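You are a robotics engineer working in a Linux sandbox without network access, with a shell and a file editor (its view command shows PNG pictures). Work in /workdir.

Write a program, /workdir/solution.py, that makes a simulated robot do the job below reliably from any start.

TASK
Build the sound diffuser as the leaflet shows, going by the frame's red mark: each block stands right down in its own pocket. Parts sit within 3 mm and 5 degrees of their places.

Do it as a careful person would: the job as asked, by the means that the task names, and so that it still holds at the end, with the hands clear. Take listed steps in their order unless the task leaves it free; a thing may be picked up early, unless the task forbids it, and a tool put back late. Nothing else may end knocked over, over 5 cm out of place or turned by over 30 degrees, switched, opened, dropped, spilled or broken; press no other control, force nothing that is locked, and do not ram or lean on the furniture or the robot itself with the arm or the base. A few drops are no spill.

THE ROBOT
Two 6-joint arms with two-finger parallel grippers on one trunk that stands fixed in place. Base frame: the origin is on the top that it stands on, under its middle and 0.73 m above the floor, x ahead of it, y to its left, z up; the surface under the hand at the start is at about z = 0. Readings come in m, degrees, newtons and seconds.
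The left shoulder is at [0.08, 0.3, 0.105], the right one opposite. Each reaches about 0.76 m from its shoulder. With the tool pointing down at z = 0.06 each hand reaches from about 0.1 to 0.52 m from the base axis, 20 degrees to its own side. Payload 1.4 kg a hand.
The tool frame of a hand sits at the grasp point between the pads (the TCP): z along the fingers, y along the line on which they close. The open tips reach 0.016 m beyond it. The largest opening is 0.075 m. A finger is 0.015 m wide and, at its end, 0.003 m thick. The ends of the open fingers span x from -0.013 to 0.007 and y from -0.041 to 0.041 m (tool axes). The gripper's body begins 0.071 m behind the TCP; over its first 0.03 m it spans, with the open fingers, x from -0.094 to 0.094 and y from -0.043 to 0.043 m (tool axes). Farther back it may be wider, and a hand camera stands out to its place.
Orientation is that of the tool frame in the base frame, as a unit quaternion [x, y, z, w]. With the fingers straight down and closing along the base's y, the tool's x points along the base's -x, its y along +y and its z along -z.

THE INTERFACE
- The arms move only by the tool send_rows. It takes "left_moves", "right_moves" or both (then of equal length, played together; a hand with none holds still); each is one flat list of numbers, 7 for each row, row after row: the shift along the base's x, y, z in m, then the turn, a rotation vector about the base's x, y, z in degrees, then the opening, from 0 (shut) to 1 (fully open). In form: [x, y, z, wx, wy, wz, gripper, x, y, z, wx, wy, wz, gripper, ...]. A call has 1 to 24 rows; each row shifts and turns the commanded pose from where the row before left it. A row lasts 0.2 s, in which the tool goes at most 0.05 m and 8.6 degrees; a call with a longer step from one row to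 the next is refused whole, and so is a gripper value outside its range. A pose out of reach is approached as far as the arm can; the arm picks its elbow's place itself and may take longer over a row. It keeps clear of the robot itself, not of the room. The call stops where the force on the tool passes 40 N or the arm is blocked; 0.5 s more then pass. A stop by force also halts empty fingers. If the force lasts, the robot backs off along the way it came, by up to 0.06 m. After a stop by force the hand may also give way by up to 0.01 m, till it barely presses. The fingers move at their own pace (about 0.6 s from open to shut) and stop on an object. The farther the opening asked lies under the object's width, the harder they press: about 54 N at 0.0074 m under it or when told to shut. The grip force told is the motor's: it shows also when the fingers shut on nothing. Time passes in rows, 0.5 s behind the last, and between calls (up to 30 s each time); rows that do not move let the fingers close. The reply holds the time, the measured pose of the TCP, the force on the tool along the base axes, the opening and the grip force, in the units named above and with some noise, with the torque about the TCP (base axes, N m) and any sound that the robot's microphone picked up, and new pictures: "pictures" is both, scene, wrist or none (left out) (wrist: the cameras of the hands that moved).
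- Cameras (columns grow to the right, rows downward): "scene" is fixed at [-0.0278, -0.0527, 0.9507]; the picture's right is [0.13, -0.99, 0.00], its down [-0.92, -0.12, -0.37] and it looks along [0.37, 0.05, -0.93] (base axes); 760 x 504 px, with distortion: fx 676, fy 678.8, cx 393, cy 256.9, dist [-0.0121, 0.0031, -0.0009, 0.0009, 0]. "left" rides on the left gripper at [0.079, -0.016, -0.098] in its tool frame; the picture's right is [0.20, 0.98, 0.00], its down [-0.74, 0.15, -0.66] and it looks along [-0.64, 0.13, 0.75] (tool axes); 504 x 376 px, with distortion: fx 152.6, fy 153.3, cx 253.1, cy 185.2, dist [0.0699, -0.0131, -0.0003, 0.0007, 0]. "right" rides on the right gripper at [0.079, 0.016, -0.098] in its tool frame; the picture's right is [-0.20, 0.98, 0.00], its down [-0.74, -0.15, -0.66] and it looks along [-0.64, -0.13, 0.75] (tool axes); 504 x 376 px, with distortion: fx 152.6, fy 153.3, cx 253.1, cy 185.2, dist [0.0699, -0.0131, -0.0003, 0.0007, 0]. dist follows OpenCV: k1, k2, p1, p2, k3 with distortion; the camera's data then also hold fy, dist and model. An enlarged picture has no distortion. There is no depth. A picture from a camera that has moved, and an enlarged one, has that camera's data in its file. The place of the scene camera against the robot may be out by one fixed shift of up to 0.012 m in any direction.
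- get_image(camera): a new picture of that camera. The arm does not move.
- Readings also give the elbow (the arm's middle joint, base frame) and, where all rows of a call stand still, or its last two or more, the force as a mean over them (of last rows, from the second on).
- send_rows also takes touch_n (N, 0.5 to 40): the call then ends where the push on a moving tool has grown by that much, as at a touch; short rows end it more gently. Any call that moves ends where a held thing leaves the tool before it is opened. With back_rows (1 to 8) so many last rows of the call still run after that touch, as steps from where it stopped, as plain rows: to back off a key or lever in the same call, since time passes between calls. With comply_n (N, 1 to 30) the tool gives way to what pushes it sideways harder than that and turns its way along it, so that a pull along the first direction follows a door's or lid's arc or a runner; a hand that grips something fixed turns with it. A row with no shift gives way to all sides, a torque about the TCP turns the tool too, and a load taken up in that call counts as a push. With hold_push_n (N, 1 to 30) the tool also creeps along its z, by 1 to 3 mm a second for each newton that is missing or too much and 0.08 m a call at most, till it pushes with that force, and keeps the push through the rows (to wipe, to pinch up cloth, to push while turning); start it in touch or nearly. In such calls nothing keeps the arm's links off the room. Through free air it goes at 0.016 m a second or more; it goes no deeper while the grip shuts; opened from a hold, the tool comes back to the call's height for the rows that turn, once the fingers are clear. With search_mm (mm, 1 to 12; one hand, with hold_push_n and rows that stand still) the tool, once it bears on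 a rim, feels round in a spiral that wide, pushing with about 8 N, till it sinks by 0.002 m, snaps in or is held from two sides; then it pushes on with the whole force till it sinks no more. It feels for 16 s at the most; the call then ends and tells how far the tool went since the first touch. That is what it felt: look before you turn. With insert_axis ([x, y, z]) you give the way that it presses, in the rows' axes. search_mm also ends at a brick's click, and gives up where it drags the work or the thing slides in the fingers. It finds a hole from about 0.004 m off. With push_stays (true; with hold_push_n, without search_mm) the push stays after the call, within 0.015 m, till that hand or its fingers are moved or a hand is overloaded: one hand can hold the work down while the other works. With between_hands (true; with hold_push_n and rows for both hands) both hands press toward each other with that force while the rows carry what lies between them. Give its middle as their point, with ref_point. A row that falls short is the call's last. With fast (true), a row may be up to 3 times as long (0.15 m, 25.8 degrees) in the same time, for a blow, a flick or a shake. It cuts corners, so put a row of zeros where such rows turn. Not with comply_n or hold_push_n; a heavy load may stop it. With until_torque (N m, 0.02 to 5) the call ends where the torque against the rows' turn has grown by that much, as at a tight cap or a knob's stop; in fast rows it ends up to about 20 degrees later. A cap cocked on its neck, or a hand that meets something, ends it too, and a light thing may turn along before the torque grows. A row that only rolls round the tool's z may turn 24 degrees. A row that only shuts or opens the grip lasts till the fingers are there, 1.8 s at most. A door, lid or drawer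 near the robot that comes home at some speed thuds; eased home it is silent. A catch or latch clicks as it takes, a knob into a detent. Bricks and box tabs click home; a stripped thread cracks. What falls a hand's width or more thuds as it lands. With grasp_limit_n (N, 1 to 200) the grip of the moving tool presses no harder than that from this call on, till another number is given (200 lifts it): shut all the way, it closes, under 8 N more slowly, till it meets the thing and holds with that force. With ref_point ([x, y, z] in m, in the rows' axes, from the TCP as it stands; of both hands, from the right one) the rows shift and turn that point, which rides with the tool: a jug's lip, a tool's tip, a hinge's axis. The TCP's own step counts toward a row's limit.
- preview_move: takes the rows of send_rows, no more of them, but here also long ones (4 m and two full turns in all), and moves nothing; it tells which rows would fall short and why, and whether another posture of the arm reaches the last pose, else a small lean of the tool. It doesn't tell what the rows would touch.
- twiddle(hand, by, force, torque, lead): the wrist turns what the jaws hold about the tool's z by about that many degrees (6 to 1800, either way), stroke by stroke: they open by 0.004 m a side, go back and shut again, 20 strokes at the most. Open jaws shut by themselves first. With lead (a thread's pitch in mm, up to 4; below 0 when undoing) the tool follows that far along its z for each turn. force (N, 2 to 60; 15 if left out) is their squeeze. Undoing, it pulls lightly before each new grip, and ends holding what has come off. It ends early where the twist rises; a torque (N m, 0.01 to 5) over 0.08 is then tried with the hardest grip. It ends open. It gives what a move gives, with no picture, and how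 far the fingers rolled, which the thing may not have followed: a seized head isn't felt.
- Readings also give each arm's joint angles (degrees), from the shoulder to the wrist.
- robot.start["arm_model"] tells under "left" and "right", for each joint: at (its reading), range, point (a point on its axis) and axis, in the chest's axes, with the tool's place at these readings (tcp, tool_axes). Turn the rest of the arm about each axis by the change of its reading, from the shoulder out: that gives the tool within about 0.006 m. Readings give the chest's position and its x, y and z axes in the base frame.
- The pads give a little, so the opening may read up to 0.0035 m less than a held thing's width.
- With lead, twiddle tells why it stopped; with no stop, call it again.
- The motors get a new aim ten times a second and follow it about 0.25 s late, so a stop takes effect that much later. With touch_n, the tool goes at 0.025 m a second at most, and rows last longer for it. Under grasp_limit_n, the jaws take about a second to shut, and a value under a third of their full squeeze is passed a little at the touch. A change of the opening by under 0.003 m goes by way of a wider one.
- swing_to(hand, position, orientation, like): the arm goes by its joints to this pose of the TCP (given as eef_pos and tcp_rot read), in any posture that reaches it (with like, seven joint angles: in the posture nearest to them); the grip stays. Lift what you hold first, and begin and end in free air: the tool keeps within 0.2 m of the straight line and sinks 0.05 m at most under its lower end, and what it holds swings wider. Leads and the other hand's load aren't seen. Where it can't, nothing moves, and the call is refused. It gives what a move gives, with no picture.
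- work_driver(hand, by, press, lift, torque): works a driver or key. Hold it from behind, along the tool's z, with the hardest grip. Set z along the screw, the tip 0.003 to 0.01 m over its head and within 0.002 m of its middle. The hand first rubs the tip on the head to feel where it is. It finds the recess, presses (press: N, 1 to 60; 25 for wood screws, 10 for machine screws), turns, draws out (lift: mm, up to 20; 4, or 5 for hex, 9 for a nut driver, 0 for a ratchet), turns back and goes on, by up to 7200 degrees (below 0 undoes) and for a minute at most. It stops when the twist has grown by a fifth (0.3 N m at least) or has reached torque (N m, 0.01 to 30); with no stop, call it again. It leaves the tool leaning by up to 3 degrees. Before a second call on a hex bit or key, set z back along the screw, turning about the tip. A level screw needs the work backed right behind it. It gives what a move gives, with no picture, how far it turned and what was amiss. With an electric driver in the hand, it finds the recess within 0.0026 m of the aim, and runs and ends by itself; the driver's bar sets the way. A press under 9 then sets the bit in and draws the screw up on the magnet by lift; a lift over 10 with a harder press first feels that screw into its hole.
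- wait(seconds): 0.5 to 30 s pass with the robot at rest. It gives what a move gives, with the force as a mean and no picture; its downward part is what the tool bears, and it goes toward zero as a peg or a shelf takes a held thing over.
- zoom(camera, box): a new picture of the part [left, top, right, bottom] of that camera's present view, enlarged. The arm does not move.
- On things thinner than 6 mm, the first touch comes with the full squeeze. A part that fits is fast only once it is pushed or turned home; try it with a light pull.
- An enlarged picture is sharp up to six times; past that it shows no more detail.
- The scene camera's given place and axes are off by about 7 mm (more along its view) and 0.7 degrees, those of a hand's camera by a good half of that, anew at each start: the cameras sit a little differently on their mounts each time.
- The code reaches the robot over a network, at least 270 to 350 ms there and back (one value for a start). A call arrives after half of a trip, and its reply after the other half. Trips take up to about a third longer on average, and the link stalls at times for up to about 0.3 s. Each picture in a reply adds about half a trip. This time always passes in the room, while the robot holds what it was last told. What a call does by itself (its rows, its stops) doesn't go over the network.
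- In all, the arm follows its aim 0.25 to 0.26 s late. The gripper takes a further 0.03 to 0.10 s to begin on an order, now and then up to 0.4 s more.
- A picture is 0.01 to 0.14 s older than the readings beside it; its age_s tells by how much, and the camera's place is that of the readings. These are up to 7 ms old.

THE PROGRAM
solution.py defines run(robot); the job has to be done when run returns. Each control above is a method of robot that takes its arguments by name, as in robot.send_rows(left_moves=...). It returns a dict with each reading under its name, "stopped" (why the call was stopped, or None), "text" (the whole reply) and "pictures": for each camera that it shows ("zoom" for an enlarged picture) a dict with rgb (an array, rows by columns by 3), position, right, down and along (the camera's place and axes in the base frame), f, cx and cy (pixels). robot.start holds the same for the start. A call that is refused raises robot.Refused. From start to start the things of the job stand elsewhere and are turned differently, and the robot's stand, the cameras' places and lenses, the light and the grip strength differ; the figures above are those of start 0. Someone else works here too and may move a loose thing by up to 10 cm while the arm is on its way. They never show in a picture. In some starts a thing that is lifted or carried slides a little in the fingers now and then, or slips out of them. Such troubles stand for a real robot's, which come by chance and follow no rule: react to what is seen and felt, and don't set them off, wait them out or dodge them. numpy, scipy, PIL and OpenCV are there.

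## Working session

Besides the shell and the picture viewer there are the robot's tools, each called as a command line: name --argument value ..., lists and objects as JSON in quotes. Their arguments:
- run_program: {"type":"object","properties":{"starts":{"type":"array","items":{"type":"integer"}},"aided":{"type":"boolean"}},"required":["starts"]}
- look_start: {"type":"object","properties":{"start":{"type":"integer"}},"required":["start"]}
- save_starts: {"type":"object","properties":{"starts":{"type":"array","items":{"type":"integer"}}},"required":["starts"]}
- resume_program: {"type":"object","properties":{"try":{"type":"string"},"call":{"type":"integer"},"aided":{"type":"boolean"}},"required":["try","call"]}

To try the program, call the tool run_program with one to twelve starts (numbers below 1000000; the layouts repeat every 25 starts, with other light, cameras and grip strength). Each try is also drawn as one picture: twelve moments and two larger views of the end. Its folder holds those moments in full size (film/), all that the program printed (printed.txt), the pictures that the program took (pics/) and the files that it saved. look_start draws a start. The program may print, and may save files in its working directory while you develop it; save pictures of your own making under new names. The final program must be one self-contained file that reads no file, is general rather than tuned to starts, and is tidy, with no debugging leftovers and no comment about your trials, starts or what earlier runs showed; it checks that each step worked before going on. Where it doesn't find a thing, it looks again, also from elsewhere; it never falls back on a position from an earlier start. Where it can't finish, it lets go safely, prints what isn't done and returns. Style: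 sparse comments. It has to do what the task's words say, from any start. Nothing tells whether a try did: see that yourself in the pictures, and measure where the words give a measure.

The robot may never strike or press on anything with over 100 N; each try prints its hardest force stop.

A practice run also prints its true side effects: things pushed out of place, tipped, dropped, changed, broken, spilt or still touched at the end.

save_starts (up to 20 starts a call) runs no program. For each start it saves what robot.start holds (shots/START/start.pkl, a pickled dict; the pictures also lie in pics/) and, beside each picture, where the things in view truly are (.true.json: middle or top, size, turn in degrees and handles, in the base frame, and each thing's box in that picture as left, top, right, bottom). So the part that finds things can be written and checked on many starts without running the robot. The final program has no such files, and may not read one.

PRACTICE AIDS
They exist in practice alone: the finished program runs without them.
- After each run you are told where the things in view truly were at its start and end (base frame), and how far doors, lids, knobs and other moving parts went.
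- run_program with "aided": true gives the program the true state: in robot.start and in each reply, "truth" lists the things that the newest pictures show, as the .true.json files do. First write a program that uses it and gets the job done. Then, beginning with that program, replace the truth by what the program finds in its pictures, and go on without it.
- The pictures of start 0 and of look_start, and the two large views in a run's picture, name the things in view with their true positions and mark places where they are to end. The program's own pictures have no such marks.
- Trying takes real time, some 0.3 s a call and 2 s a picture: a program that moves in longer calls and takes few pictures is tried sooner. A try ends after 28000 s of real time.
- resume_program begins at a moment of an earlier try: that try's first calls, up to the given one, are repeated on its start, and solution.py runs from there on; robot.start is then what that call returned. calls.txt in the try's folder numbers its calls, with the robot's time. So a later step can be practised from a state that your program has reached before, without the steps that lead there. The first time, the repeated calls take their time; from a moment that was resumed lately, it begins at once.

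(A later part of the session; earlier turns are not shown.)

```bash
cd /workdir && cat src/kin.py src/model.py src/find.py src/debug.py dev.py tro.sh
```

```text
import math

import cv2
import numpy as np
from scipy.spatial import KDTree
from scipy.spatial.transform import Rotation

RAD = math.pi / 180
HANDS = ("left", "right")
X, Y, Z = range(3)
RANDOM = np.random.default_rng(0)


# ---------------------------------------------------------------- poses

def pose(R=None, p=(0, 0, 0)):
    R, p = np.eye(3) if R is None else R, np.asarray(p)
    T = np.zeros((R.shape[:-2] or p.shape[:-1]) + (4, 4))
    T[..., :3, :3], T[..., :3, 3], T[..., 3, 3] = R, p, 1
    return T


def inv(T):
    return pose(T[:3, :3].T, -T[:3, :3].T @ T[:3, 3])


def apply(T, pts):
    return np.asarray(pts) @ T[:3, :3].T + T[:3, 3]


def rot(v):
    return cv2.Rodrigues(np.asarray(v, float))[0]


def rotvec(R):
    v = np.array([R[2, 1] - R[1, 2], R[0, 2] - R[2, 0], R[1, 0] - R[0, 1]]) / 2
    sine, cosine = np.linalg.norm(v), (R[0, 0] + R[1, 1] + R[2, 2] - 1) / 2
    if cosine < -0.9:
        return Rotation.from_matrix(R[:3, :3]).as_rotvec()
    return v * math.atan2(sine, cosine) / max(sine, 1e-15)


def turns(axis, angle):
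    """Rotations about the x, y or z axis, for one angle or an array of them."""
    i, j = (axis + 1) % 3, (axis + 2) % 3
    R = np.zeros(np.shape(angle) + (3, 3))
    R[..., axis, axis] = 1
    R[..., i, i] = R[..., j, j] = np.cos(angle)
    R[..., j, i] = np.sin(angle)
    R[..., i, j] = -R[..., j, i]
    return R


def shifted(T, d):
    return pose(T[:3, :3], T[:3, 3] + d)


def nudged(T, x, about=None):
    """T turned by x[:3] about its own origin, or the given point, and shifted by x[3:]."""
    about = T[:3, 3] if about is None else about
    R = rot(x[:3])
    return pose(R @ T[:3, :3], R @ (T[:3, 3] - about) + about + x[3:])


def nudge_all(T, xs):
    out = np.tile(T, (len(xs), 1, 1))
    out[:, :3, :3] = Rotation.from_rotvec(xs[:, :3]).as_matrix() @ T[:3, :3]
    out[:, :3, 3] += xs[:, 3:]
    return out


def yaw_of(T):
    return math.atan2(T[1, 0], T[0, 0])


def wrap(a, period=2 * math.pi):
    return (a + period / 2) % period - period / 2


def tool_axes(yaw, lean):
    """Fingers down, closing across the heading yaw, the tips leaning ahead by lean."""
    return turns(Z, yaw) @ turns(Y, math.pi - lean)


def blend(A, B, t):
    return pose(rot(t * rotvec(B[:3, :3] @ A[:3, :3].T)) @ A[:3, :3], A[:3, 3] + t * (B[:3, 3] - A[:3, 3]))


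def apart(A, B):
    return np.linalg.norm(A[:3, 3] - B[:3, 3]), np.linalg.norm(rotvec(A[:3, :3] @ B[:3, :3].T))


# ---------------------------------------------------------------- arm kinematics

class Kinematics:
    """Joints: base yaw, three pitches, the wrist's side tilt and its roll."""
    LOW = np.array([-140, -88, 2, -88, -88, -118]) * RAD
    HIGH = np.array([140, 118, 175, 88, 88, 118]) * RAD

    def __init__(self, model, chest):
        pts = np.array(model["point"]) + chest
        at = np.array(model["at"]) * RAD
        axes = np.array(model["tool_axes"])
        self.base = pts[0, :2]
        self.offset = np.linalg.norm(pts[1, :2] - self.base)
        self.height = pts[1, 2]
        self.upper = np.linalg.norm(pts[3] - pts[1])
        fore = pts[4] - pts[3]
        self.fore = np.linalg.norm(fore)
        self.bend = math.acos(fore[2] / self.fore) - at[1] - at[3]
        side = np.array(model["axis"][5])
        wrist = pts[5] + side * ((pts[6] - pts[5]) @ side)
        self.neck = np.linalg.norm(wrist - pts[4])
        self.tcp = axes @ (np.array(model["tcp"]) + chest - wrist) * [1, 0, 1]

    def links(self, q):
        """Shoulder, elbow, the forearm's end and the wrist's centre."""
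        angles = np.cumsum(q[..., :4] * [0, 1, 1, 1], -1) + [0, 0, self.bend, 0]
        lengths = np.array([0, self.upper, self.fore, self.neck])
        r = self.offset + np.cumsum(lengths * np.sin(angles), -1)
        z = self.height + np.cumsum(lengths * np.cos(angles), -1)
        return np.stack([self.base[0] + r * np.cos(q[..., :1]), self.base[1] + r * np.sin(q[..., :1]), z], -1)

    def forward(self, q):
        R = turns(Z, q[..., 0]) @ turns(Y, q[..., 1:4].sum(-1)) @ turns(X, q[..., 4]) @ turns(Z, q[..., 5])
        return pose(R, self.links(q)[..., 3, :] + R @ self.tcp)

    def inverse(self, T):
        """Out of reach, the elbow comes out straight."""
        R = T[:3, :3]
        w = T[:3, 3] - R @ self.tcp
        dx, dy = w[0] - self.base[0], w[1] - self.base[1]
        yaw = math.atan2(dy, dx)
        M = turns(Z, -yaw) @ R
        pitch = math.atan2(M[0, 2], M[2, 2]) % (2 * math.pi)
        r = math.hypot(dx, dy) - self.offset - self.neck * math.sin(pitch)
        z = w[2] - self.height - self.neck * math.cos(pitch)
        c = (r * r + z * z - self.upper ** 2 - self.fore ** 2) / (2 * self.upper * self.fore)
        c = min(1, max(-1, c))
        elbow = math.acos(c)
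        lift = math.atan2(r, z) - math.atan2(self.fore * math.sin(elbow), self.upper + self.fore * c)
        elbow -= self.bend
        return np.array([yaw, lift, elbow, pitch - lift - elbow,
                         -math.asin(min(1, max(-1, M[1, 2]))), math.atan2(M[1, 0], M[1, 1])])

    def room(self, q):
        """The least room that any joint has left; the elbow is kept from straightening."""
        return min((q - self.LOW).min(), (self.HIGH - q).min(), q[2] + self.bend - 12 * RAD)


# ---------------------------------------------------------------- the parts

SIDE, ROUNDING = 0.042, 0.0015
LENGTHS = (0.030, 0.055, 0.080, 0.105)
NAMES = ("short", "medium", "long", "extra long")
CREAM, TEAL, ORANGE, BROWN, BLACK, RED, STRIP, PAPER, TABLE = range(9)
# The leaflet's view from above: the far row first, left to right, the red mark nearest.
PATTERN = ((ORANGE, CREAM, BROWN, TEAL),
           (BROWN, TEAL, ORANGE, CREAM),
           (CREAM, BROWN, TEAL, ORANGE),
           (TEAL, ORANGE, CREAM, BROWN))
PITCH, WALL, INNER, OUTER = 0.0465, 0.003, 0.0915, 0.1035
FLOOR, STRIP_TOP, RIM, MARK = 0.018, 0.0315, 0.032, 0.0465
AXES = np.eye(3)


class Shape:
    """Solid boxes, and points on edges and faces with the colour that each should show."""

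    def __init__(self, boxes, edges, faces):
        self.boxes = np.array(boxes, float)
        self.at, self.along, self.n1, self.n2, self.colour, self.crease, self.line = map(np.array, zip(*edges))
        self.face_at, self.face_normal, self.face_colour = map(np.array, zip(*faces))
        self.points = np.r_[self.at, self.face_at]
        self.share = 1 / np.bincount(self.line)[self.line]
        self.bounds = np.array([self.boxes[:, 0].min(0), self.boxes[:, 1].max(0)])
        self.radius = np.linalg.norm(self.boxes, axis=2).max()


def block_shape(kind, spacing, spots):
    half = np.array([SIDE, SIDE, LENGTHS[kind]]) / 2
    edges, faces, line = [], [], 0
    for k in range(3):
        a, b = AXES[k - 1], AXES[k - 2]
        n = max(2, round(2 * half[k] / spacing))
        for s, t in ((1, 1), (1, -1), (-1, 1), (-1, -1)):
            line += 1
            for u in (np.arange(n) + 0.5) / n * 2 - 1:
                edges.append(((s * a + t * b + 0.9 * u * AXES[k]) * half, AXES[k], s * a, t * b, kind, True, line))
        faces += [((s * a + t * b + side * AXES[k]) * half, side * AXES[k], kind)
                  for s in spots for t in spots for side in (1, -1)]
    return Shape([[-half, half]], edges, faces)


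def frame_shape(per_pocket):
    """The origin is on the table under the middle; the red mark is on the -x side."""
    up = AXES[2]
    boxes, edges, faces, line = [[[-OUTER, -OUTER, 0], [OUTER, OUTER, FLOOR]]], [], [], 0
    steps = ((np.arange(per_pocket) + 0.5) / per_pocket - 0.5) * 0.8
    spots = [(j - 1.5 + t) * PITCH for j in range(4) for t in steps]
    for a, b in ((AXES[0], AXES[1]), (AXES[1], AXES[0])):
        for k in (-1, 0, 1):
            middle, half = a * k * PITCH, a * WALL / 2 + b * INNER
            boxes.append([middle - half, middle + half + up * STRIP_TOP])
            for s in (1, -1):
                for z, n2 in ((STRIP_TOP, up), (FLOOR, -up)):
                    line += 1
                    edges += [(middle + a * s * WALL / 2 + b * t + up * z, b, a * s, n2, STRIP, False, line)
                              for t in spots]
        for s in (1, -1):
            middle, half = a * s * (INNER + OUTER) / 2, a * (OUTER - INNER) / 2 + b * OUTER
            boxes.append([middle - half, middle + half + up * RIM])
            line += 2
            for t in spots:
                marked = a[0] * s < 0 and abs(t) < MARK
                edges.append((a * s * OUTER + b * t + up * RIM, b, a * s, up, RED if marked else BLACK, False, line))
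                edges.append((a * s * OUTER + b * t, b, a * s, -up, BLACK, False, line - 1))
                faces.append((middle + b * t + up * RIM, up, RED if marked else BLACK))
    faces += [(np.array([(i - 1.5) * PITCH, (j - 1.5) * PITCH, FLOOR]), up, BLACK)
              for i in range(4) for j in range(4)]
    return Shape(boxes, edges, faces)


# A leaflet and its stand: x out of its back, z up its face from the middle of its lower edge.
LEAFLET, LEAFLET_LEAN = np.array([[0, -0.21, 0], [0.15, 0.21, 0.297]]), 30 * RAD


def pocket_pose(row, col):
    """Where the block of this pocket stands, in the frame's axes."""
    return pose(None, [(1.5 - row) * PITCH, (1.5 - col) * PITCH, FLOOR + LENGTHS[PATTERN[row][col]] / 2])


def hidden_by(boxes, T, eye, pts):
    """Which points have one of the boxes between them and the eye."""
    p = (pts - T[:3, 3]) @ T[:3, :3]
    ray = (eye - T[:3, 3]) @ T[:3, :3] - p
    ray = np.where(np.abs(ray) < 1e-9, 1e-9, ray)[:, None]
    a = (boxes[:, 0] + 2e-4 - p[:, None]) / ray
    b = (boxes[:, 1] - 2e-4 - p[:, None]) / ray
    enter, leave = np.minimum(a, b).max(2), np.maximum(a, b).min(2)
    return ((enter < leave) & (leave > 0) & (enter < 1)).any(1)


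# ---------------------------------------------------------------- the hand's shape, in tool axes

OPENING, FINGER_BACK = 0.075, 0.007
# A finger's cross-sections in mm: z, the edge that faces away from the camera, the thickness.
FINGER = np.array([[16, -7.2, 2.1], [8, -14.4, 3.8], [0, -20.8, 4.6], [-10, -27.3, 6.3], [-20, -33.9, 10.2],
                   [-30, -41.2, 14.5], [-40, -62, 18], [-56, -99, 24], [-71, -99, 24]]) / 1000


def finger_corners(gap, side):
    return np.array([[x, side * (gap / 2 + y), z] for z, front, thick in FINGER
                     for x in (front, FINGER_BACK) for y in (0, thick)])


def fingers_shape():
    """The outline of the open fingers as the hand's camera sees them."""
    x, y, z = AXES
    edges, faces = [], []
    for side in (1, -1):
        corners = finger_corners(OPENING + 0.001, side).reshape(-1, 4, 3)[:6]
        for line, (nodes, out) in enumerate(((corners[:, 0], -side * y), (corners[:, 3], side * y))):
            for a, b in zip(nodes, nodes[1:]):
                edges += [(a + t * (b - a), (b - a) / np.linalg.norm(b - a), x - z + out, z - x + out, BLACK, False,
                           3 * (side + 1) + line) for t in (0.17, 0.5, 0.83)]
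        edges += [(corners[0, 2:].mean(0), y, x, z - x / 2, BLACK, False, 3 * (side + 1) + 2)] * 2
        faces += [((c[0] + c[3]) / 2, x, BLACK) for c in corners[1:]]
    return Shape([[-0.04 * np.ones(3), -0.04 * np.ones(3)]], edges, faces)


FRAME, FINGERS = 4, 5
FINE = [block_shape(k, 0.004, (-0.8, -0.3, 0.3, 0.8)) for k in range(4)] + [frame_shape(5), fingers_shape()]
COARSE = [block_shape(k, 0.012, (-0.55, 0.55)) for k in range(4)] + [frame_shape(2), fingers_shape()]


def hand_points(hand, gap):
    """Points on the hand's skin, each with a radius."""
    pts = []
    for z in (0.016, 0.01, 0.004, -0.003, -0.01, -0.018, -0.026, -0.034, -0.042, -0.049, -0.056, -0.07):
        front, thick = (np.interp(-z, -FINGER[:, 0], FINGER[:, k]) for k in (1, 2))
        for x in np.linspace(front, FINGER_BACK, 2 if z > -0.02 else 3 if z > -0.05 else 6):
            pts += [(x, s * (gap / 2 + y), z, 0) for s in (1, -1) for y in (0, thick + 0.001)]
    pts += [(x, y, -0.083, 0.012) for x in (-0.086, -0.058, -0.031, -0.004) for y in (-0.033, 0, 0.033)]
    pts += [(-0.05, 0, -0.105, 0.042), (-0.044, 0, -0.145, 0.034)]
    y = -0.018 if hand == "left" else 0.018
    pts += [(0.089, y, -0.109, 0.018)] + [(0.089 - t, y * (1 - 7 * t), -0.109 - 0.13 * t, 0.008) for t in (0.03, 0.06)]
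    return np.array(pts)


def block_points(kind):
    half = np.array([SIDE, SIDE, LENGTHS[kind]]) / 2
    return np.r_[COARSE[kind].at, CORNERS * half]


def box_distance(pts, T, box):
    """Signed distances of points from a box."""
    d = np.abs((pts - T[:3, 3]) @ T[:3, :3] - (box[0] + box[1]) / 2) - (box[1] - box[0]) / 2
    return np.sqrt((np.maximum(d, 0) ** 2).sum(-1)) + np.minimum(d.max(-1), 0)


# ---------------------------------------------------------------- finding things

UPRIGHT, LYING = np.eye(3), turns(Y, math.pi / 2)


def grid(low, high, step):
    return np.stack(np.meshgrid(*map(np.arange, low, high, np.broadcast_to(step, len(low)))), -1).reshape(-1, len(low))


def turned_at(places, axes):
    """Poses with each of the axes at each of the places."""
    return pose(np.tile(axes, (len(places), 1, 1)), np.repeat(places, len(axes), 0))


def match_many(pic, kind, poses, tolerance):
    parts = [pic.match(COARSE[kind], poses[k:k + 1500], tolerance) for k in range(0, len(poses), 1500)]
    return np.concatenate(parts, 1) if parts else np.zeros((2, 0))


def peaks(poses, score, least, count, spacing):
    """The best poses, no two of them close together."""
    found = []
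    while len(found) < count and len(score) and score.max() > least:
        found.append(poses[score.argmax()])
        score = score * (np.linalg.norm(poses[:, :3, 3] - found[-1][:3, 3], axis=1) > spacing)
    return found


def frame_guesses(pic, least=0.2):
    """Poses of the frame that put its mark on something red and fit the picture."""
    places = grid([0.0, -0.8, RIM], [0.6, 0.8, RIM + 1e-3], 0.004)
    like, in_view = pic.colour_at(places, RED)
    places = places[(like > 0.5) & in_view]
    places = places[RANDOM.permutation(len(places))[:250]]
    poses = turned_at(places, turns(Z, np.arange(0, 360, 5) * RAD)) @ pose(None, [(INNER + OUTER) / 2, 0, -RIM])
    score, shown = match_many(pic, FRAME, poses, 0.008)
    return peaks(poses, score * np.minimum(1, shown / 0.6), least, 4, 0.03)


def support(pictures, kind, T, solids):
    """A function that tells for nudges of T how well all the pictures together bear them out."""
    shape, views = COARSE[kind], []
    for pic in pictures:
        if pic.match(shape, T[None], 0.005)[1][0] > 0.05:
            views.append((pic, pic.unhidden(apply(T, shape.points), solids)))

    def score(xs, tolerance):
        poses = nudge_all(T, xs)
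        total, weight = np.zeros(len(xs)), np.full(len(xs), 0.3)
        for pic, clear in views:
            good, shown = pic.match(shape, poses, max(tolerance, 0.002), clear)
            w = shown ** 2 * (0.3 + good)
            total, weight = total + w * good, weight + w
        return total / weight

    return score


def refine(pictures, kind, T, solids, step, tolerance):
    score = support(pictures, kind, T, solids)
    T = nudged(T, home_in(score, np.r_[np.zeros((1, 6)), RANDOM.normal(size=(60, 6)) * step], step, tolerance, 5))
    return support(pictures, kind, T, solids)(np.zeros((1, 6)), 0.002)[0], T


def find_leaflets(pictures, middle):
    """Sheets that lean back behind the frame: paper inside their lower and side edges, none outside."""
    lower, sides = grid([-0.19], [0.2], 0.038)[:, 0], grid([0.02], [0.2], 0.035)[:, 0]
    points = []
    for sign, d in ((1, 0.004), (1, 0.012), (1, 0.03), (-1, -0.004), (-1, -0.012), (-1, -0.03)):
        points += [(min(d, 0) * 0.9, y, max(d, d / 2), sign) for y in lower]
        points += [(0, side * (0.21 - d), z, sign) for z in sides for side in (1, -1)]
    points = np.array(points)

    def score(poses):
        pts, total = points[:, :3] @ poses[:, :3, :3].transpose(0, 2, 1) + poses[:, None, :3, 3], 0
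        for pic in pictures:
            paper, in_view = pic.colour_at(pts, PAPER)
            table = pic.colour_at(pts, TABLE)[0]
            total += (in_view * np.where(points[:, 3] > 0, paper - 2 * table, table / 2 - paper)).mean(1)
        return total

    places = grid([middle[0] + 0.05, middle[1] - 0.8, 0], [0.7, middle[1] + 0.8, 1e-3], [0.008, 0.016, 1])
    poses = turned_at(places, turns(Y, np.array([LEAFLET_LEAN])))
    step, found = spread([0, 0, 1.5], [5, 10, 0]), []
    for T in peaks(poses, score(poses), 0.03, 4, 0.42):
        T = nudged(T, home_in(lambda xs, _: score(nudge_all(T, xs)), np.zeros((8, 6)), step, 0))
        found.append((score(T[None])[0], T))
    return found


def block_guesses(pic, kind, places, axes, solids):
    """The likeliest poses of a block in one picture, from these middles and turns."""
    around = np.r_[[[0, 0, 0]], 0.009 * AXES, -0.009 * AXES]
    like, in_view = pic.colour_at(places[:, None] + around, kind)
    places = places[in_view[:, 0] & ((like * in_view).sum(1) > 0.55 * in_view.sum(1))]
    places = places[pic.unhidden(places, solids)]
    poses = turned_at(places, axes)
    score, shown = match_many(pic, kind, poses, 0.004)
    return peaks(poses, score * np.minimum(1, shown / 0.6), 0.35, 5, 0.02)


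def table_fits(pictures, kind, lying, y, solids):
    """Scores and poses of blocks that stand, or lie, on the table round y."""
    z = SIDE / 2 if lying else LENGTHS[kind] / 2
    axes = turns(Z, np.arange(0, 180 if lying else 90, 15) * RAD) @ (LYING if lying else UPRIGHT)
    places, guesses = grid([-0.05, y - 0.48, z], [0.7, y + 0.48, z + 1e-3], 0.005), []
    for pic in pictures:
        for T in block_guesses(pic, kind, places, axes, solids):
            if all(apart(T, S)[0] > 0.008 for S in guesses):
                guesses.append(T)
    return [refine(pictures, kind, T, solids, spread([0, 0, 6], [3, 3, 0]), 0.004) for T in guesses]


def pocket_fits(pictures, kind, frame, solids):
    """Scores and poses of blocks that stand in any of the pockets."""
    poses = frame @ pose(None, grid([-1.5 * PITCH] * 2 + [FLOOR + LENGTHS[kind] / 2], [2 * PITCH] * 3, [PITCH, PITCH, 1]))
    return [refine(pictures, kind, T, solids, spread([0, 0, 1], [1, 1, 0]), 0.003) for T in poses
            if support(pictures, kind, T, solids)(np.zeros((1, 6)), 0.004)[0] > 0.4]


def loose_fits(pictures, kind, near, solids):
    """Scores and poses of blocks that have come to rest in any way, where the pictures agree on their colour."""
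    places = grid([near[0] - 0.22, near[1] - 0.22, 0.015], [near[0] + 0.22, near[1] + 0.22, 0.16], 0.007)
    places = places[sum(np.prod(pic.colour_at(places, kind), 0) for pic in pictures) > 0.8]
    for boxes, T in solids:
        places = places[box_distance(places, T, boxes[0]) > 0.008]
    votes = np.zeros(len(places))
    for pic in pictures:
        like, in_view = pic.colour_at(places, kind)
        votes += (in_view & pic.unhidden(places, solids)) * np.minimum(like - 0.45, 0.25)
    places, votes = places[votes > 0.25], votes[votes > 0.25]
    tree = KDTree(places)
    mass = np.array([votes[i].sum() for i in tree.query_ball_point(places, 0.02)])
    fits = []
    for T in peaks(pose(None, places), mass, 5, 4, 0.03):
        xs = np.c_[Rotation.random(3000, RANDOM).as_rotvec(), RANDOM.normal(size=(3000, 3)) * 0.006]
        score = support(pictures, kind, T, [])
        for S in nudge_all(T, xs[np.argsort(-score(xs, 0.008))[:6]]):
            S = refine(pictures, kind, S, solids, spread(8, 5), 0.007)[1]
            fits.append(refine(pictures, kind, S, solids, spread(3, 2), 0.003))
    return fits


# ---- dev only
import pickle as _pk, time as _tm, traceback as _tb, copy as _cp
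_LOG = []; _TXT = []; _run = run; _print = print
def print(*a): say('PRINT', *a)
def say(*a): _TXT.append(' '.join(str(x) for x in a))
def _r(v, k=1000, n=1): return np.round(np.asarray(v) * k, n).tolist()
def _wrap(cls, name, after=None, before=None):
    f = getattr(cls, name)
    def g(self, *a, **k):
        if before: before(self, *a, **k)
        try: r = f(self, *a, **k)
        except Trouble as e:
            if not getattr(e, 'said', 0): say('!! Trouble in', name, e); e.said = 1
            raise
        if after: after(self, r, *a, **k)
        return r
    setattr(cls, name, g)
class _Spy:
    def __init__(s, r): s.r = r; s.start = r.start; s.Refused = r.Refused; s.n = 0; s.truth = None; s.time = 0
    def __getattr__(s, name):
        def f(**k):
            r = getattr(s.r, name)(**k); s.n += 1; s.time = r.get('time', s.time)
            if r.get('truth'): s.truth = r['truth']
            d = {a: b for a, b in r.items() if a != 'pictures'}
            for c, p in (r.get('pictures') or {}).items():
                d['pic'] = dict(p, rgb=cv2.imencode('.jpg', np.ascontiguousarray(p['rgb']), [cv2.IMWRITE_JPEG_QUALITY, 97, cv2.IMWRITE_JPEG_SAMPLING_FACTOR, cv2.IMWRITE_JPEG_SAMPLING_FACTOR_444])[1])
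            _LOG.append(('call', s.n, name, k, d))
            return r
        return f
def _name(w, t): return 'frame' if t is w.frame else 'fingers' if t.kind == FINGERS else f'b{w.blocks.index(t)}'
def _snap(w): return dict(x=w.x.copy(), P=w.P.astype('f4'), things=[(t.T, 'frame' if t.parent is w.frame else t.parent, t.known, t.pocket) for t in [w.frame] + w.blocks], leaflets=list(w.leaflets), zones=list(w.zones), reading=dict(w.reading), sightings=dict(w.sightings))
_S = {}
def _b_sight(w, pic, t, *a, **k): _S['trials'] = []; _S['rel'] = inv(w.camera(pic)) @ w.pose(t)
def _a_sight(w, r, pic, t, *a, **k):
    C = w.camera(pic); T = w.pose(t); B = C @ _S['rel']
    if r is False or t.parent in HANDS or t is w.frame or (r and (t.score < .6 or apart(T, B)[0] > .0025)): say('      see', _name(w, t), r, *_S['trials'], _r(T[:3, 3] - B[:3, 3]), _r(rotvec(T[:3, :3] @ B[:3, :3].T), 1 / RAD))
_wrap(World, 'sight', _a_sight, _b_sight)
def _foot(w):
    for b in w.blocks:
        if b.known and b.parent in HANDS and w.frame.known:
            T = inv(w.pose(w.frame)) @ w.pose(b); p = apply(T, [0, 0, -np.sign(T[2, 2]) * LENGTHS[b.kind] / 2])
            if np.abs(p[:2]).max() < .1: return f'foot {_r([wrap(p[0] - PITCH / 2, PITCH), wrap(p[1] - PITCH / 2, PITCH), p[2] - FLOOR], n=2)} tilt {_r(T[:2, 2], 1 / RAD)} yaw {wrap(yaw_of(T), math.pi / 2) / RAD:.1f}'
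    return ''
def _a_send(a, r, hand, poses, **k):
    kin = a.world.kin[hand]; qa = kin.inverse(poses[-1])
    _LOG.append(('send', a.robot.n, hand, qa, a.q(hand), r))
    say(f'  #{a.robot.n} t{a.robot.time:.0f}', hand[0], len(poses), k or '', 'TOUCH' if r and 'changed by as much' in r else (r or '')[:110], 'tcp', _r(a.world.tool(hand)[:3, 3], n=0), 'miss', _r(a.world.reading[hand][:3, 3] - poses[-1][:3, 3]), 'F', a.reply[hand + '_ft_force'], 'gap', a.gap(hand), _foot(a.world))
_wrap(Arms, 'send', _a_send)
def _a_look(a, r, hand, pts):
    _LOG.append(('look', a.robot.n, hand, _snap(a.world), a.gap(hand))); say(f'  #{a.robot.n} look', hand[0], 'f', round(r.f), 'drift', _r(a.world.reading[hand][:3, 3] - read_pose(a.reply, hand)[:3, 3]))
_wrap(Arms, 'look', _a_look)
def _b_pick(j, hand, s, *a):
    _LOG.append(('pick', j.arms.robot.n, hand, _snap(j.world)))
    say('PICK', hand, _name(j.world, s.anchor), _r(s.pose(j.world)[:3, 3], n=0), 'lean', round(math.degrees(math.atan2(s.hold[0, 2], -s.hold[2, 2]))), 'q', _r(s.q, 1 / RAD, 0), 'cost', round(s.cost, 1), f'cpu {_tm.process_time():.0f}')
_wrap(Job, 'pick', None, _b_pick)
_wrap(Job, 'place', None, lambda j, hand, s, *a: say('PLACE', s.pocket or _r(s.pose(j.world)[:3, 3], n=0), 'q', _r(s.q, 1 / RAD, 0), 'cost', round(s.cost, 1)))
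_wrap(Job, 'sight_load', lambda j, r, hand, *a: say('    =>', _foot(j.world), 'held', _r(j.world.local(j.world.load(hand))[:3, 3])))
def _a_seated(w, r, b, pocket):
    T = inv(w.pose(w.frame) @ pocket_pose(*pocket)) @ w.pose(b)
    if b.pocket or r: say('SEATED', _name(w, b), r, _r(T[:3, 3]), _r(T[:2, 2], 1 / RAD))
_wrap(World, 'stands_in', _a_seated)
def _a_trial(w, r, *a): _S['trials'].append(f'{r[0]:.2f}/{r[1]:.2f}')
_wrap(World, 'trial', _a_trial)
class _Late(Exception): pass
_T0 = _tm.time(); _LIMIT = 1500
def _b_step(j):
    if _tm.time() - _T0 > _LIMIT: raise _Late()
_wrap(Job, 'step', None, _b_step)
def _b_detour(j, blocks):
    _LOG.append(('detour', j.arms.robot.n, None, _snap(j.world), j.spots, j.bare)); say('DETOUR', [(_name(j.world, b), _r(j.world.pose(b)[:3, 3], n=0)) for b in blocks])
_wrap(Job, 'detour', lambda j, r, *a: say('   detour', r and _name(j.world, r[1].anchor)), _b_detour)
_wrap(Lookout, 'search', None, lambda j, pics, near=None, *a: say('SEARCH', near))
_wrap(Lookout, 'find_frame', None, lambda j, *a: say('FIND FRAME', a))
_wrap(World, 'forget', None, lambda w, t: say('FORGET', _name(w, t), _r(w.pose(t)[:3, 3], n=0)))
_wrap(Lookout, 'find_blocks', lambda j, r, *a, **k: say('FOUND', sum(b.known for b in j.world.blocks), 'leaflets', [_r(T[:2, 3], n=0) for T in j.world.leaflets]))
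_wrap(Lookout, 'travel')
_init = Lookout.__init__
def _i(s, r): _init(s, r); _S['job'] = s
Lookout.__init__ = _i
def run(robot):
    spy = _Spy(robot); t = _tm.time()
    try: _run(spy)
    except Exception: say(_tb.format_exc()); _print(_tb.format_exc()[-200:])
    w = _S['job'].world
    _LOG.append(('end', spy.n, None, _snap(w)))
    _print('seated', sum(bool(b.pocket) for b in w.blocks), 'calls', spy.n, 'sim', spy.time, 'real', round(_tm.time() - t), 'cpu', round(_tm.process_time()), 'troubles', [l[6:60] for l in _TXT if l.startswith('PRINT')][:5])
    open('log.txt', 'w').write('\n'.join(_TXT) + '\n')
    _pk.dump((robot.start, _LOG), open('log.pkl', 'wb'))
# dev: everything but the job
import pickle, json, time, glob, sys
for _f in ('kin','model','see','world','find','plan','move','job'): exec(compile(open(f'/workdir/src/{_f}.py').read(),_f,'exec'))
np.set_printoptions(precision=3,suppress=True,linewidth=220)
KN={'short block':0,'medium block':1,'long block':2,'extra long block':3,'diffuser frame':4}
def bodies_of(things):
    return [(KN[t['name']],pose(turns(Z,(t['yaw']+90)*RAD),[*t['centre'][:2],0 if 'frame' in t['name'] else t['centre'][2]])) for t in things if t['name'] in KN]
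def montage(ims,cols,path,scale=1.0):
    h=max(i.shape[0] for i in ims); w=max(i.shape[1] for i in ims)
    M=np.zeros(((len(ims)+cols-1)//cols*h,cols*w,3),np.uint8)
    for k,i in enumerate(ims): M[k//cols*h:k//cols*h+i.shape[0],k%cols*w:k%cols*w+i.shape[1]]=i
    if scale!=1: M=cv2.resize(M,None,fx=scale,fy=scale,interpolation=cv2.INTER_AREA)
    cv2.imwrite(path,M[...,::-1])
def draw(P,bodies,z=1,mask=True):
    im=cv2.resize(P.rgb,None,fx=z,fy=z,interpolation=cv2.INTER_CUBIC)
    if mask: cv2.drawContours(im,cv2.findContours(cv2.resize(P.usable.astype('u1'),None,fx=z,fy=z),cv2.RETR_LIST,cv2.CHAIN_APPROX_NONE)[0],-1,(255,0,255),1)
    sol=[(FINE[k].boxes,T) for k,T in bodies]
    for k,T in bodies:
        pts=apply(T,FINE[k].at); px,d=P.project(pts[P.unhidden(pts,sol)])
        for u in px[(d>.02)&(np.abs(px).max(1)<2000)]: cv2.circle(im,tuple(int(v) for v in ((u+.5)*z-.5)*16),10,(0,255,0) if k<5 else (0,0,255),-1,cv2.LINE_AA,4)
    return im
def mkpic(w,h,p,reading,gap):
    return Picture(p,h,w.tint[h]) if h=='scene' else Picture(p,h,w.tint[h],reading,inv(w.mounted(h)),gap)
def load_run(name):
    st,L=pickle.load(open(f'/workdir/runs/{name}/log.pkl','rb'))
    return st,L
def restore(st,snap):
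    w=World(st); w.x=snap['x'].copy(); w.P=snap['P'].astype(float); w.P=(w.P+w.P.T)/2; w.leaflets=snap['leaflets']; w.zones=snap['zones']; w.reading=dict(snap['reading']); w.sightings=dict(snap['sightings'])
    for t,(T,par,known,pocket) in zip([w.frame]+w.blocks,snap['things']):
        t.T,t.parent,t.known,t.pocket=T,w.frame if par=='frame' else par,known,pocket
    return w
def rawpic(L,n):
    p=dict([l for l in L if l[0]=='call' and l[1]==n][0][4]['pic']); p['rgb']=cv2.imdecode(p['rgb'],1); return p
def at_look(st,L,n):
    l=[l for l in L if l[0]=='look' and l[1]==n][0]; w=restore(st,l[3]); P=mkpic(w,l[2],rawpic(L,n),w.reading[l[2]],l[4]); P.T=w.camera(P); return w,P
def bodies(w): return [(t.kind,w.pose(t)) for t in w.things()]
def truth0(st,L):
    tr={}
    for t in st.get('truth') or []: tr[(t['name'],*np.round(t['centre'],2))]=t
    for l in L:
        if l[0]=='pick': break
        if l[0]=='call':
            for t in l[4].get('truth') or []: tr[(t['name'],*np.round(t['centre'],2))]=t
    return bodies_of(tr.values())
#!/bin/bash
for d in runs/$1_start*; do echo "== $d: $(grep -c '^PICK' $d/log.txt) picks, $(grep -c "'touch_n': 8" $d/log.txt) descents; $(grep '^PRINT' $d/log.txt | cut -c7-90 | sed 's/row [0-9]* ([a-z]* hand)//; s/the block //' | sort | uniq -c | sort -rn | awk '{$1=$1};1' | tr '\n' ';')"; done
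```

```bash
cd /workdir && ./tro.sh 012; ls runs; ls runs/012_start4 | head -30; grep -n "^PICK\|^PRINT\|^PLACE\|FIND FRAME\|DETOUR\|SEARCH" runs/012_start4/log.txt | tail -60
```

```text
== runs/012_start0: 69 picks, 7 descents; 11 medium block: too near the robot;1 medium block: no clear way;1 long block: a block is not where it was;
== runs/012_start1: 25 picks, 18 descents; 23 extra long block: the frame was not where it had been;3 extra long block: out of reach;2 medium block: the frame was not where it had been;2 extra long block: the frame is not found;1 medium block: has slid in the fingers;1 medium block: a block is not where it was;1 long block: the frame was not where it had been;1 extra long block: has slid in the fingers;
== runs/012_start10: 24 picks, 17 descents; 24 extra long block: the frame was not where it had been;3 extra long block: out of reach;2 medium block: the fingers have met something;2 long block: the frame was not where it had been;1 short block: the frame was not where it had been;1 medium block: too near the robot;
== runs/012_start18: 21 picks, 21 descents; 31 extra long block: the frame was not where it had been;1 extra long block: the frame is not found;
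== runs/012_start4: 21 picks, 19 descents; 28 extra long block: the frame was not where it had been;2 extra long block: out of reach;1 medium block: the frame was not where it had been;1 long block: the frame was not where it had been;
== runs/012_start5: 24 picks, 20 descents; 27 extra long block: the frame was not where it had been;5 extra long block: out of reach;1 medium block: the frame was not where it had been;1 extra long block: stopped in : the held thing left the tool; the co;1 extra long block: stopped in : the held thing left the tool; the;1 extra long block: is not seen in the hand;1 extra long block: has slid in the fingers;
== runs/012_start6: 26 picks, 16 descents; 27 extra long block: the frame was not where it had been;5 extra long block: out of reach;1 short block: a block is not where it was;1 medium block: the frame was not where it had been;1 long block: the frame was not where it had been;1 extra long block: no place to look from;1 extra long block: a block is not where it was;
== runs/012_start8: 25 picks, 17 descents; 25 extra long block: the frame was not where it had been;6 extra long block: out of reach;3 extra long block: has slid in the fingers;1 medium block: the frame was not where it had been;1 long block: the frame was not where it had been;1 long block: stopped in : the held thing left the tool; the command;
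002_start1
004_start0
005_start3
006_start5
006_start6
007_start0
007_start12
007_start18
007_start20
007_start3
007_start34
007_start40
007_start7
008_start2
009_start5
010_start5
011_start10
011_start4
011_start5
011_start8
012_start0
012_start1
012_start10
012_start18
012_start4
012_start5
012_start6
012_start8
calls.txt
film
film.png
log.pkl
log.txt
pics
printed.txt
solution.py
1006:PRINT extra long block: the frame was not where it had been
1007:PLACE (0, 2) q [36.0, 13.0, 90.0, 59.0, 13.0, 33.0] cost 0
1012:FIND FRAME (array([ 2.94638134e-01, -6.94412973e-02, -1.70613657e-05]),)
1017:PRINT extra long block: the frame was not where it had been
1018:PLACE (2, 1) q [52.0, 5.0, 99.0, 61.0, 17.0, 49.0] cost 0
1045:PICK left b12 [310.0, 129.0, 52.0] lean 10 q [-34.0, 5.0, 103.0, 60.0, -4.0, -31.0] cost 0.0 cpu 87
1056:PLACE (1, 0) q [-49.0, 26.0, 72.0, 72.0, -6.0, -50.0] cost 0
1070:FIND FRAME (array([ 2.94760791e-01, -6.83396120e-02,  6.19094158e-05]),)
1075:PRINT extra long block: the frame was not where it had been
1076:PLACE (1, 0) q [-51.0, 25.0, 73.0, 69.0, 8.0, 37.0] cost 1.5
1091:FIND FRAME (array([ 2.94432163e-01, -6.90259346e-02,  2.72194775e-05]),)
1134:PRINT extra long block: the frame was not where it had been
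1135:PLACE (1, 0) q [-49.0, 25.0, 73.0, 72.0, -6.0, -50.0] cost 3
1149:FIND FRAME (array([ 2.94378186e-01, -6.84124319e-02,  4.55869202e-05]),)
1154:PRINT extra long block: the frame was not where it had been
1155:PLACE (1, 0) q [-51.0, 25.0, 73.0, 69.0, 8.0, 37.0] cost 4.5
1170:FIND FRAME (array([ 2.94504176e-01, -6.90114918e-02,  2.11612512e-06]),)
1193:PRINT extra long block: the frame was not where it had been
1194:PLACE [310.0, 125.0, 52.0] q [-35.0, 6.0, 103.0, 60.0, -4.0, -32.0] cost 0.0
1207:PICK right b13 [350.0, -354.0, 52.0] lean 0 q [-17.0, 8.0, 101.0, 71.0, 2.0, 75.0] cost 0.2 cpu 101
1218:PLACE (3, 3) q [36.0, -1.0, 107.0, 74.0, 1.0, 34.0] cost 0
1224:FIND FRAME (array([ 2.94781160e-01, -6.84631079e-02, -2.94049436e-05]),)
1229:PRINT extra long block: the frame was not where it had been
1230:PLACE (3, 3) q [49.0, -2.0, 107.0, 75.0, 1.0, -43.0] cost 0.4
1243:FIND FRAME (array([ 2.94337520e-01, -6.91532401e-02, -9.74341469e-05]),)
1248:PRINT extra long block: the frame was not where it had been
1249:PLACE (3, 3) q [36.0, -0.0, 106.0, 75.0, 1.0, 33.0] cost 3
1256:FIND FRAME (array([ 2.94970105e-01, -6.86782789e-02,  4.52132628e-05]),)
1261:PRINT extra long block: the frame was not where it had been
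1262:PLACE (3, 3) q [49.0, -2.0, 107.0, 75.0, 1.0, -43.0] cost 3.6
1275:FIND FRAME (array([ 2.94417899e-01, -6.86553585e-02, -1.74329744e-04]),)
1280:PRINT extra long block: the frame was not where it had been
1281:PLACE [350.0, -255.0, 52.0] q [8.0, 15.0, 93.0, 73.0, 1.0, 9.0] cost 0.0
1294:PICK right b15 [106.0, -17.0, 52.0] lean 20 q [78.0, -8.0, 116.0, 51.0, -3.0, -8.0] cost 0.2 cpu 110
1304:PLACE (3, 3) q [45.0, -17.0, 119.0, 62.0, 14.0, 41.0] cost 0
1326:FIND FRAME (array([ 2.94291787e-01, -6.89168365e-02,  9.86638490e-05]),)
1331:PRINT extra long block: the frame was not where it had been
1332:PLACE (1, 0) q [47.0, 20.0, 82.0, 64.0, -14.0, -44.0] cost 2.0
1337:FIND FRAME (array([ 2.94540155e-01, -6.90033751e-02,  1.18797374e-05]),)
1342:PRINT extra long block: the frame was not where it had been
1343:PLACE (0, 2) q [31.0, 18.0, 84.0, 68.0, -17.0, -60.0] cost 2.1
1358:FIND FRAME (array([ 2.94723171e-01, -6.87857612e-02, -1.49781178e-05]),)
1363:PRINT extra long block: the frame was not where it had been
1364:PLACE (3, 3) q [36.0, -14.0, 118.0, 66.0, -16.0, -55.0] cost 2.2
1377:FIND FRAME (array([ 2.94758105e-01, -6.82010087e-02, -3.78623437e-05]),)
1382:PRINT extra long block: the frame was not where it had been
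1383:PLACE [110.0, -15.0, 52.0] q [78.0, -8.0, 117.0, 50.0, -3.0, -10.0] cost 0.0
1396:PICK right b13 [350.0, -256.0, 52.0] lean 30 q [10.0, -13.0, 124.0, 39.0, 7.0, 11.0] cost 0.6 cpu 118
1406:PLACE (0, 2) q [39.0, 6.0, 101.0, 47.0, 18.0, 33.0] cost 0
1411:FIND FRAME (array([ 2.94613558e-01, -6.84919115e-02,  5.53211225e-05]),)
1416:PRINT extra long block: the frame was not where it had been
1417:PLACE (3, 3) q [52.0, -23.0, 125.0, 56.0, 24.0, 46.0] cost 0
1423:FIND FRAME (array([ 2.94873851e-01, -6.93509476e-02,  4.66879565e-05]),)
1430:PRINT extra long block: the frame was not where it had been
1431:PLACE (1, 0) q [56.0, 15.0, 90.0, 56.0, 25.0, 50.0] cost 0.5
1438:FIND FRAME (array([ 2.94558348e-01, -6.83113684e-02,  1.01532778e-04]),)
1443:PRINT extra long block: the frame was not where it had been
1444:PLACE (1, 0) q [44.0, 13.0, 93.0, 53.0, -21.0, -44.0] cost 1.9
1452:FIND FRAME (array([ 2.93844687e-01, -6.64424027e-02,  1.61103676e-04]),)
1457:PRINT extra long block: the frame was not where it had been
```

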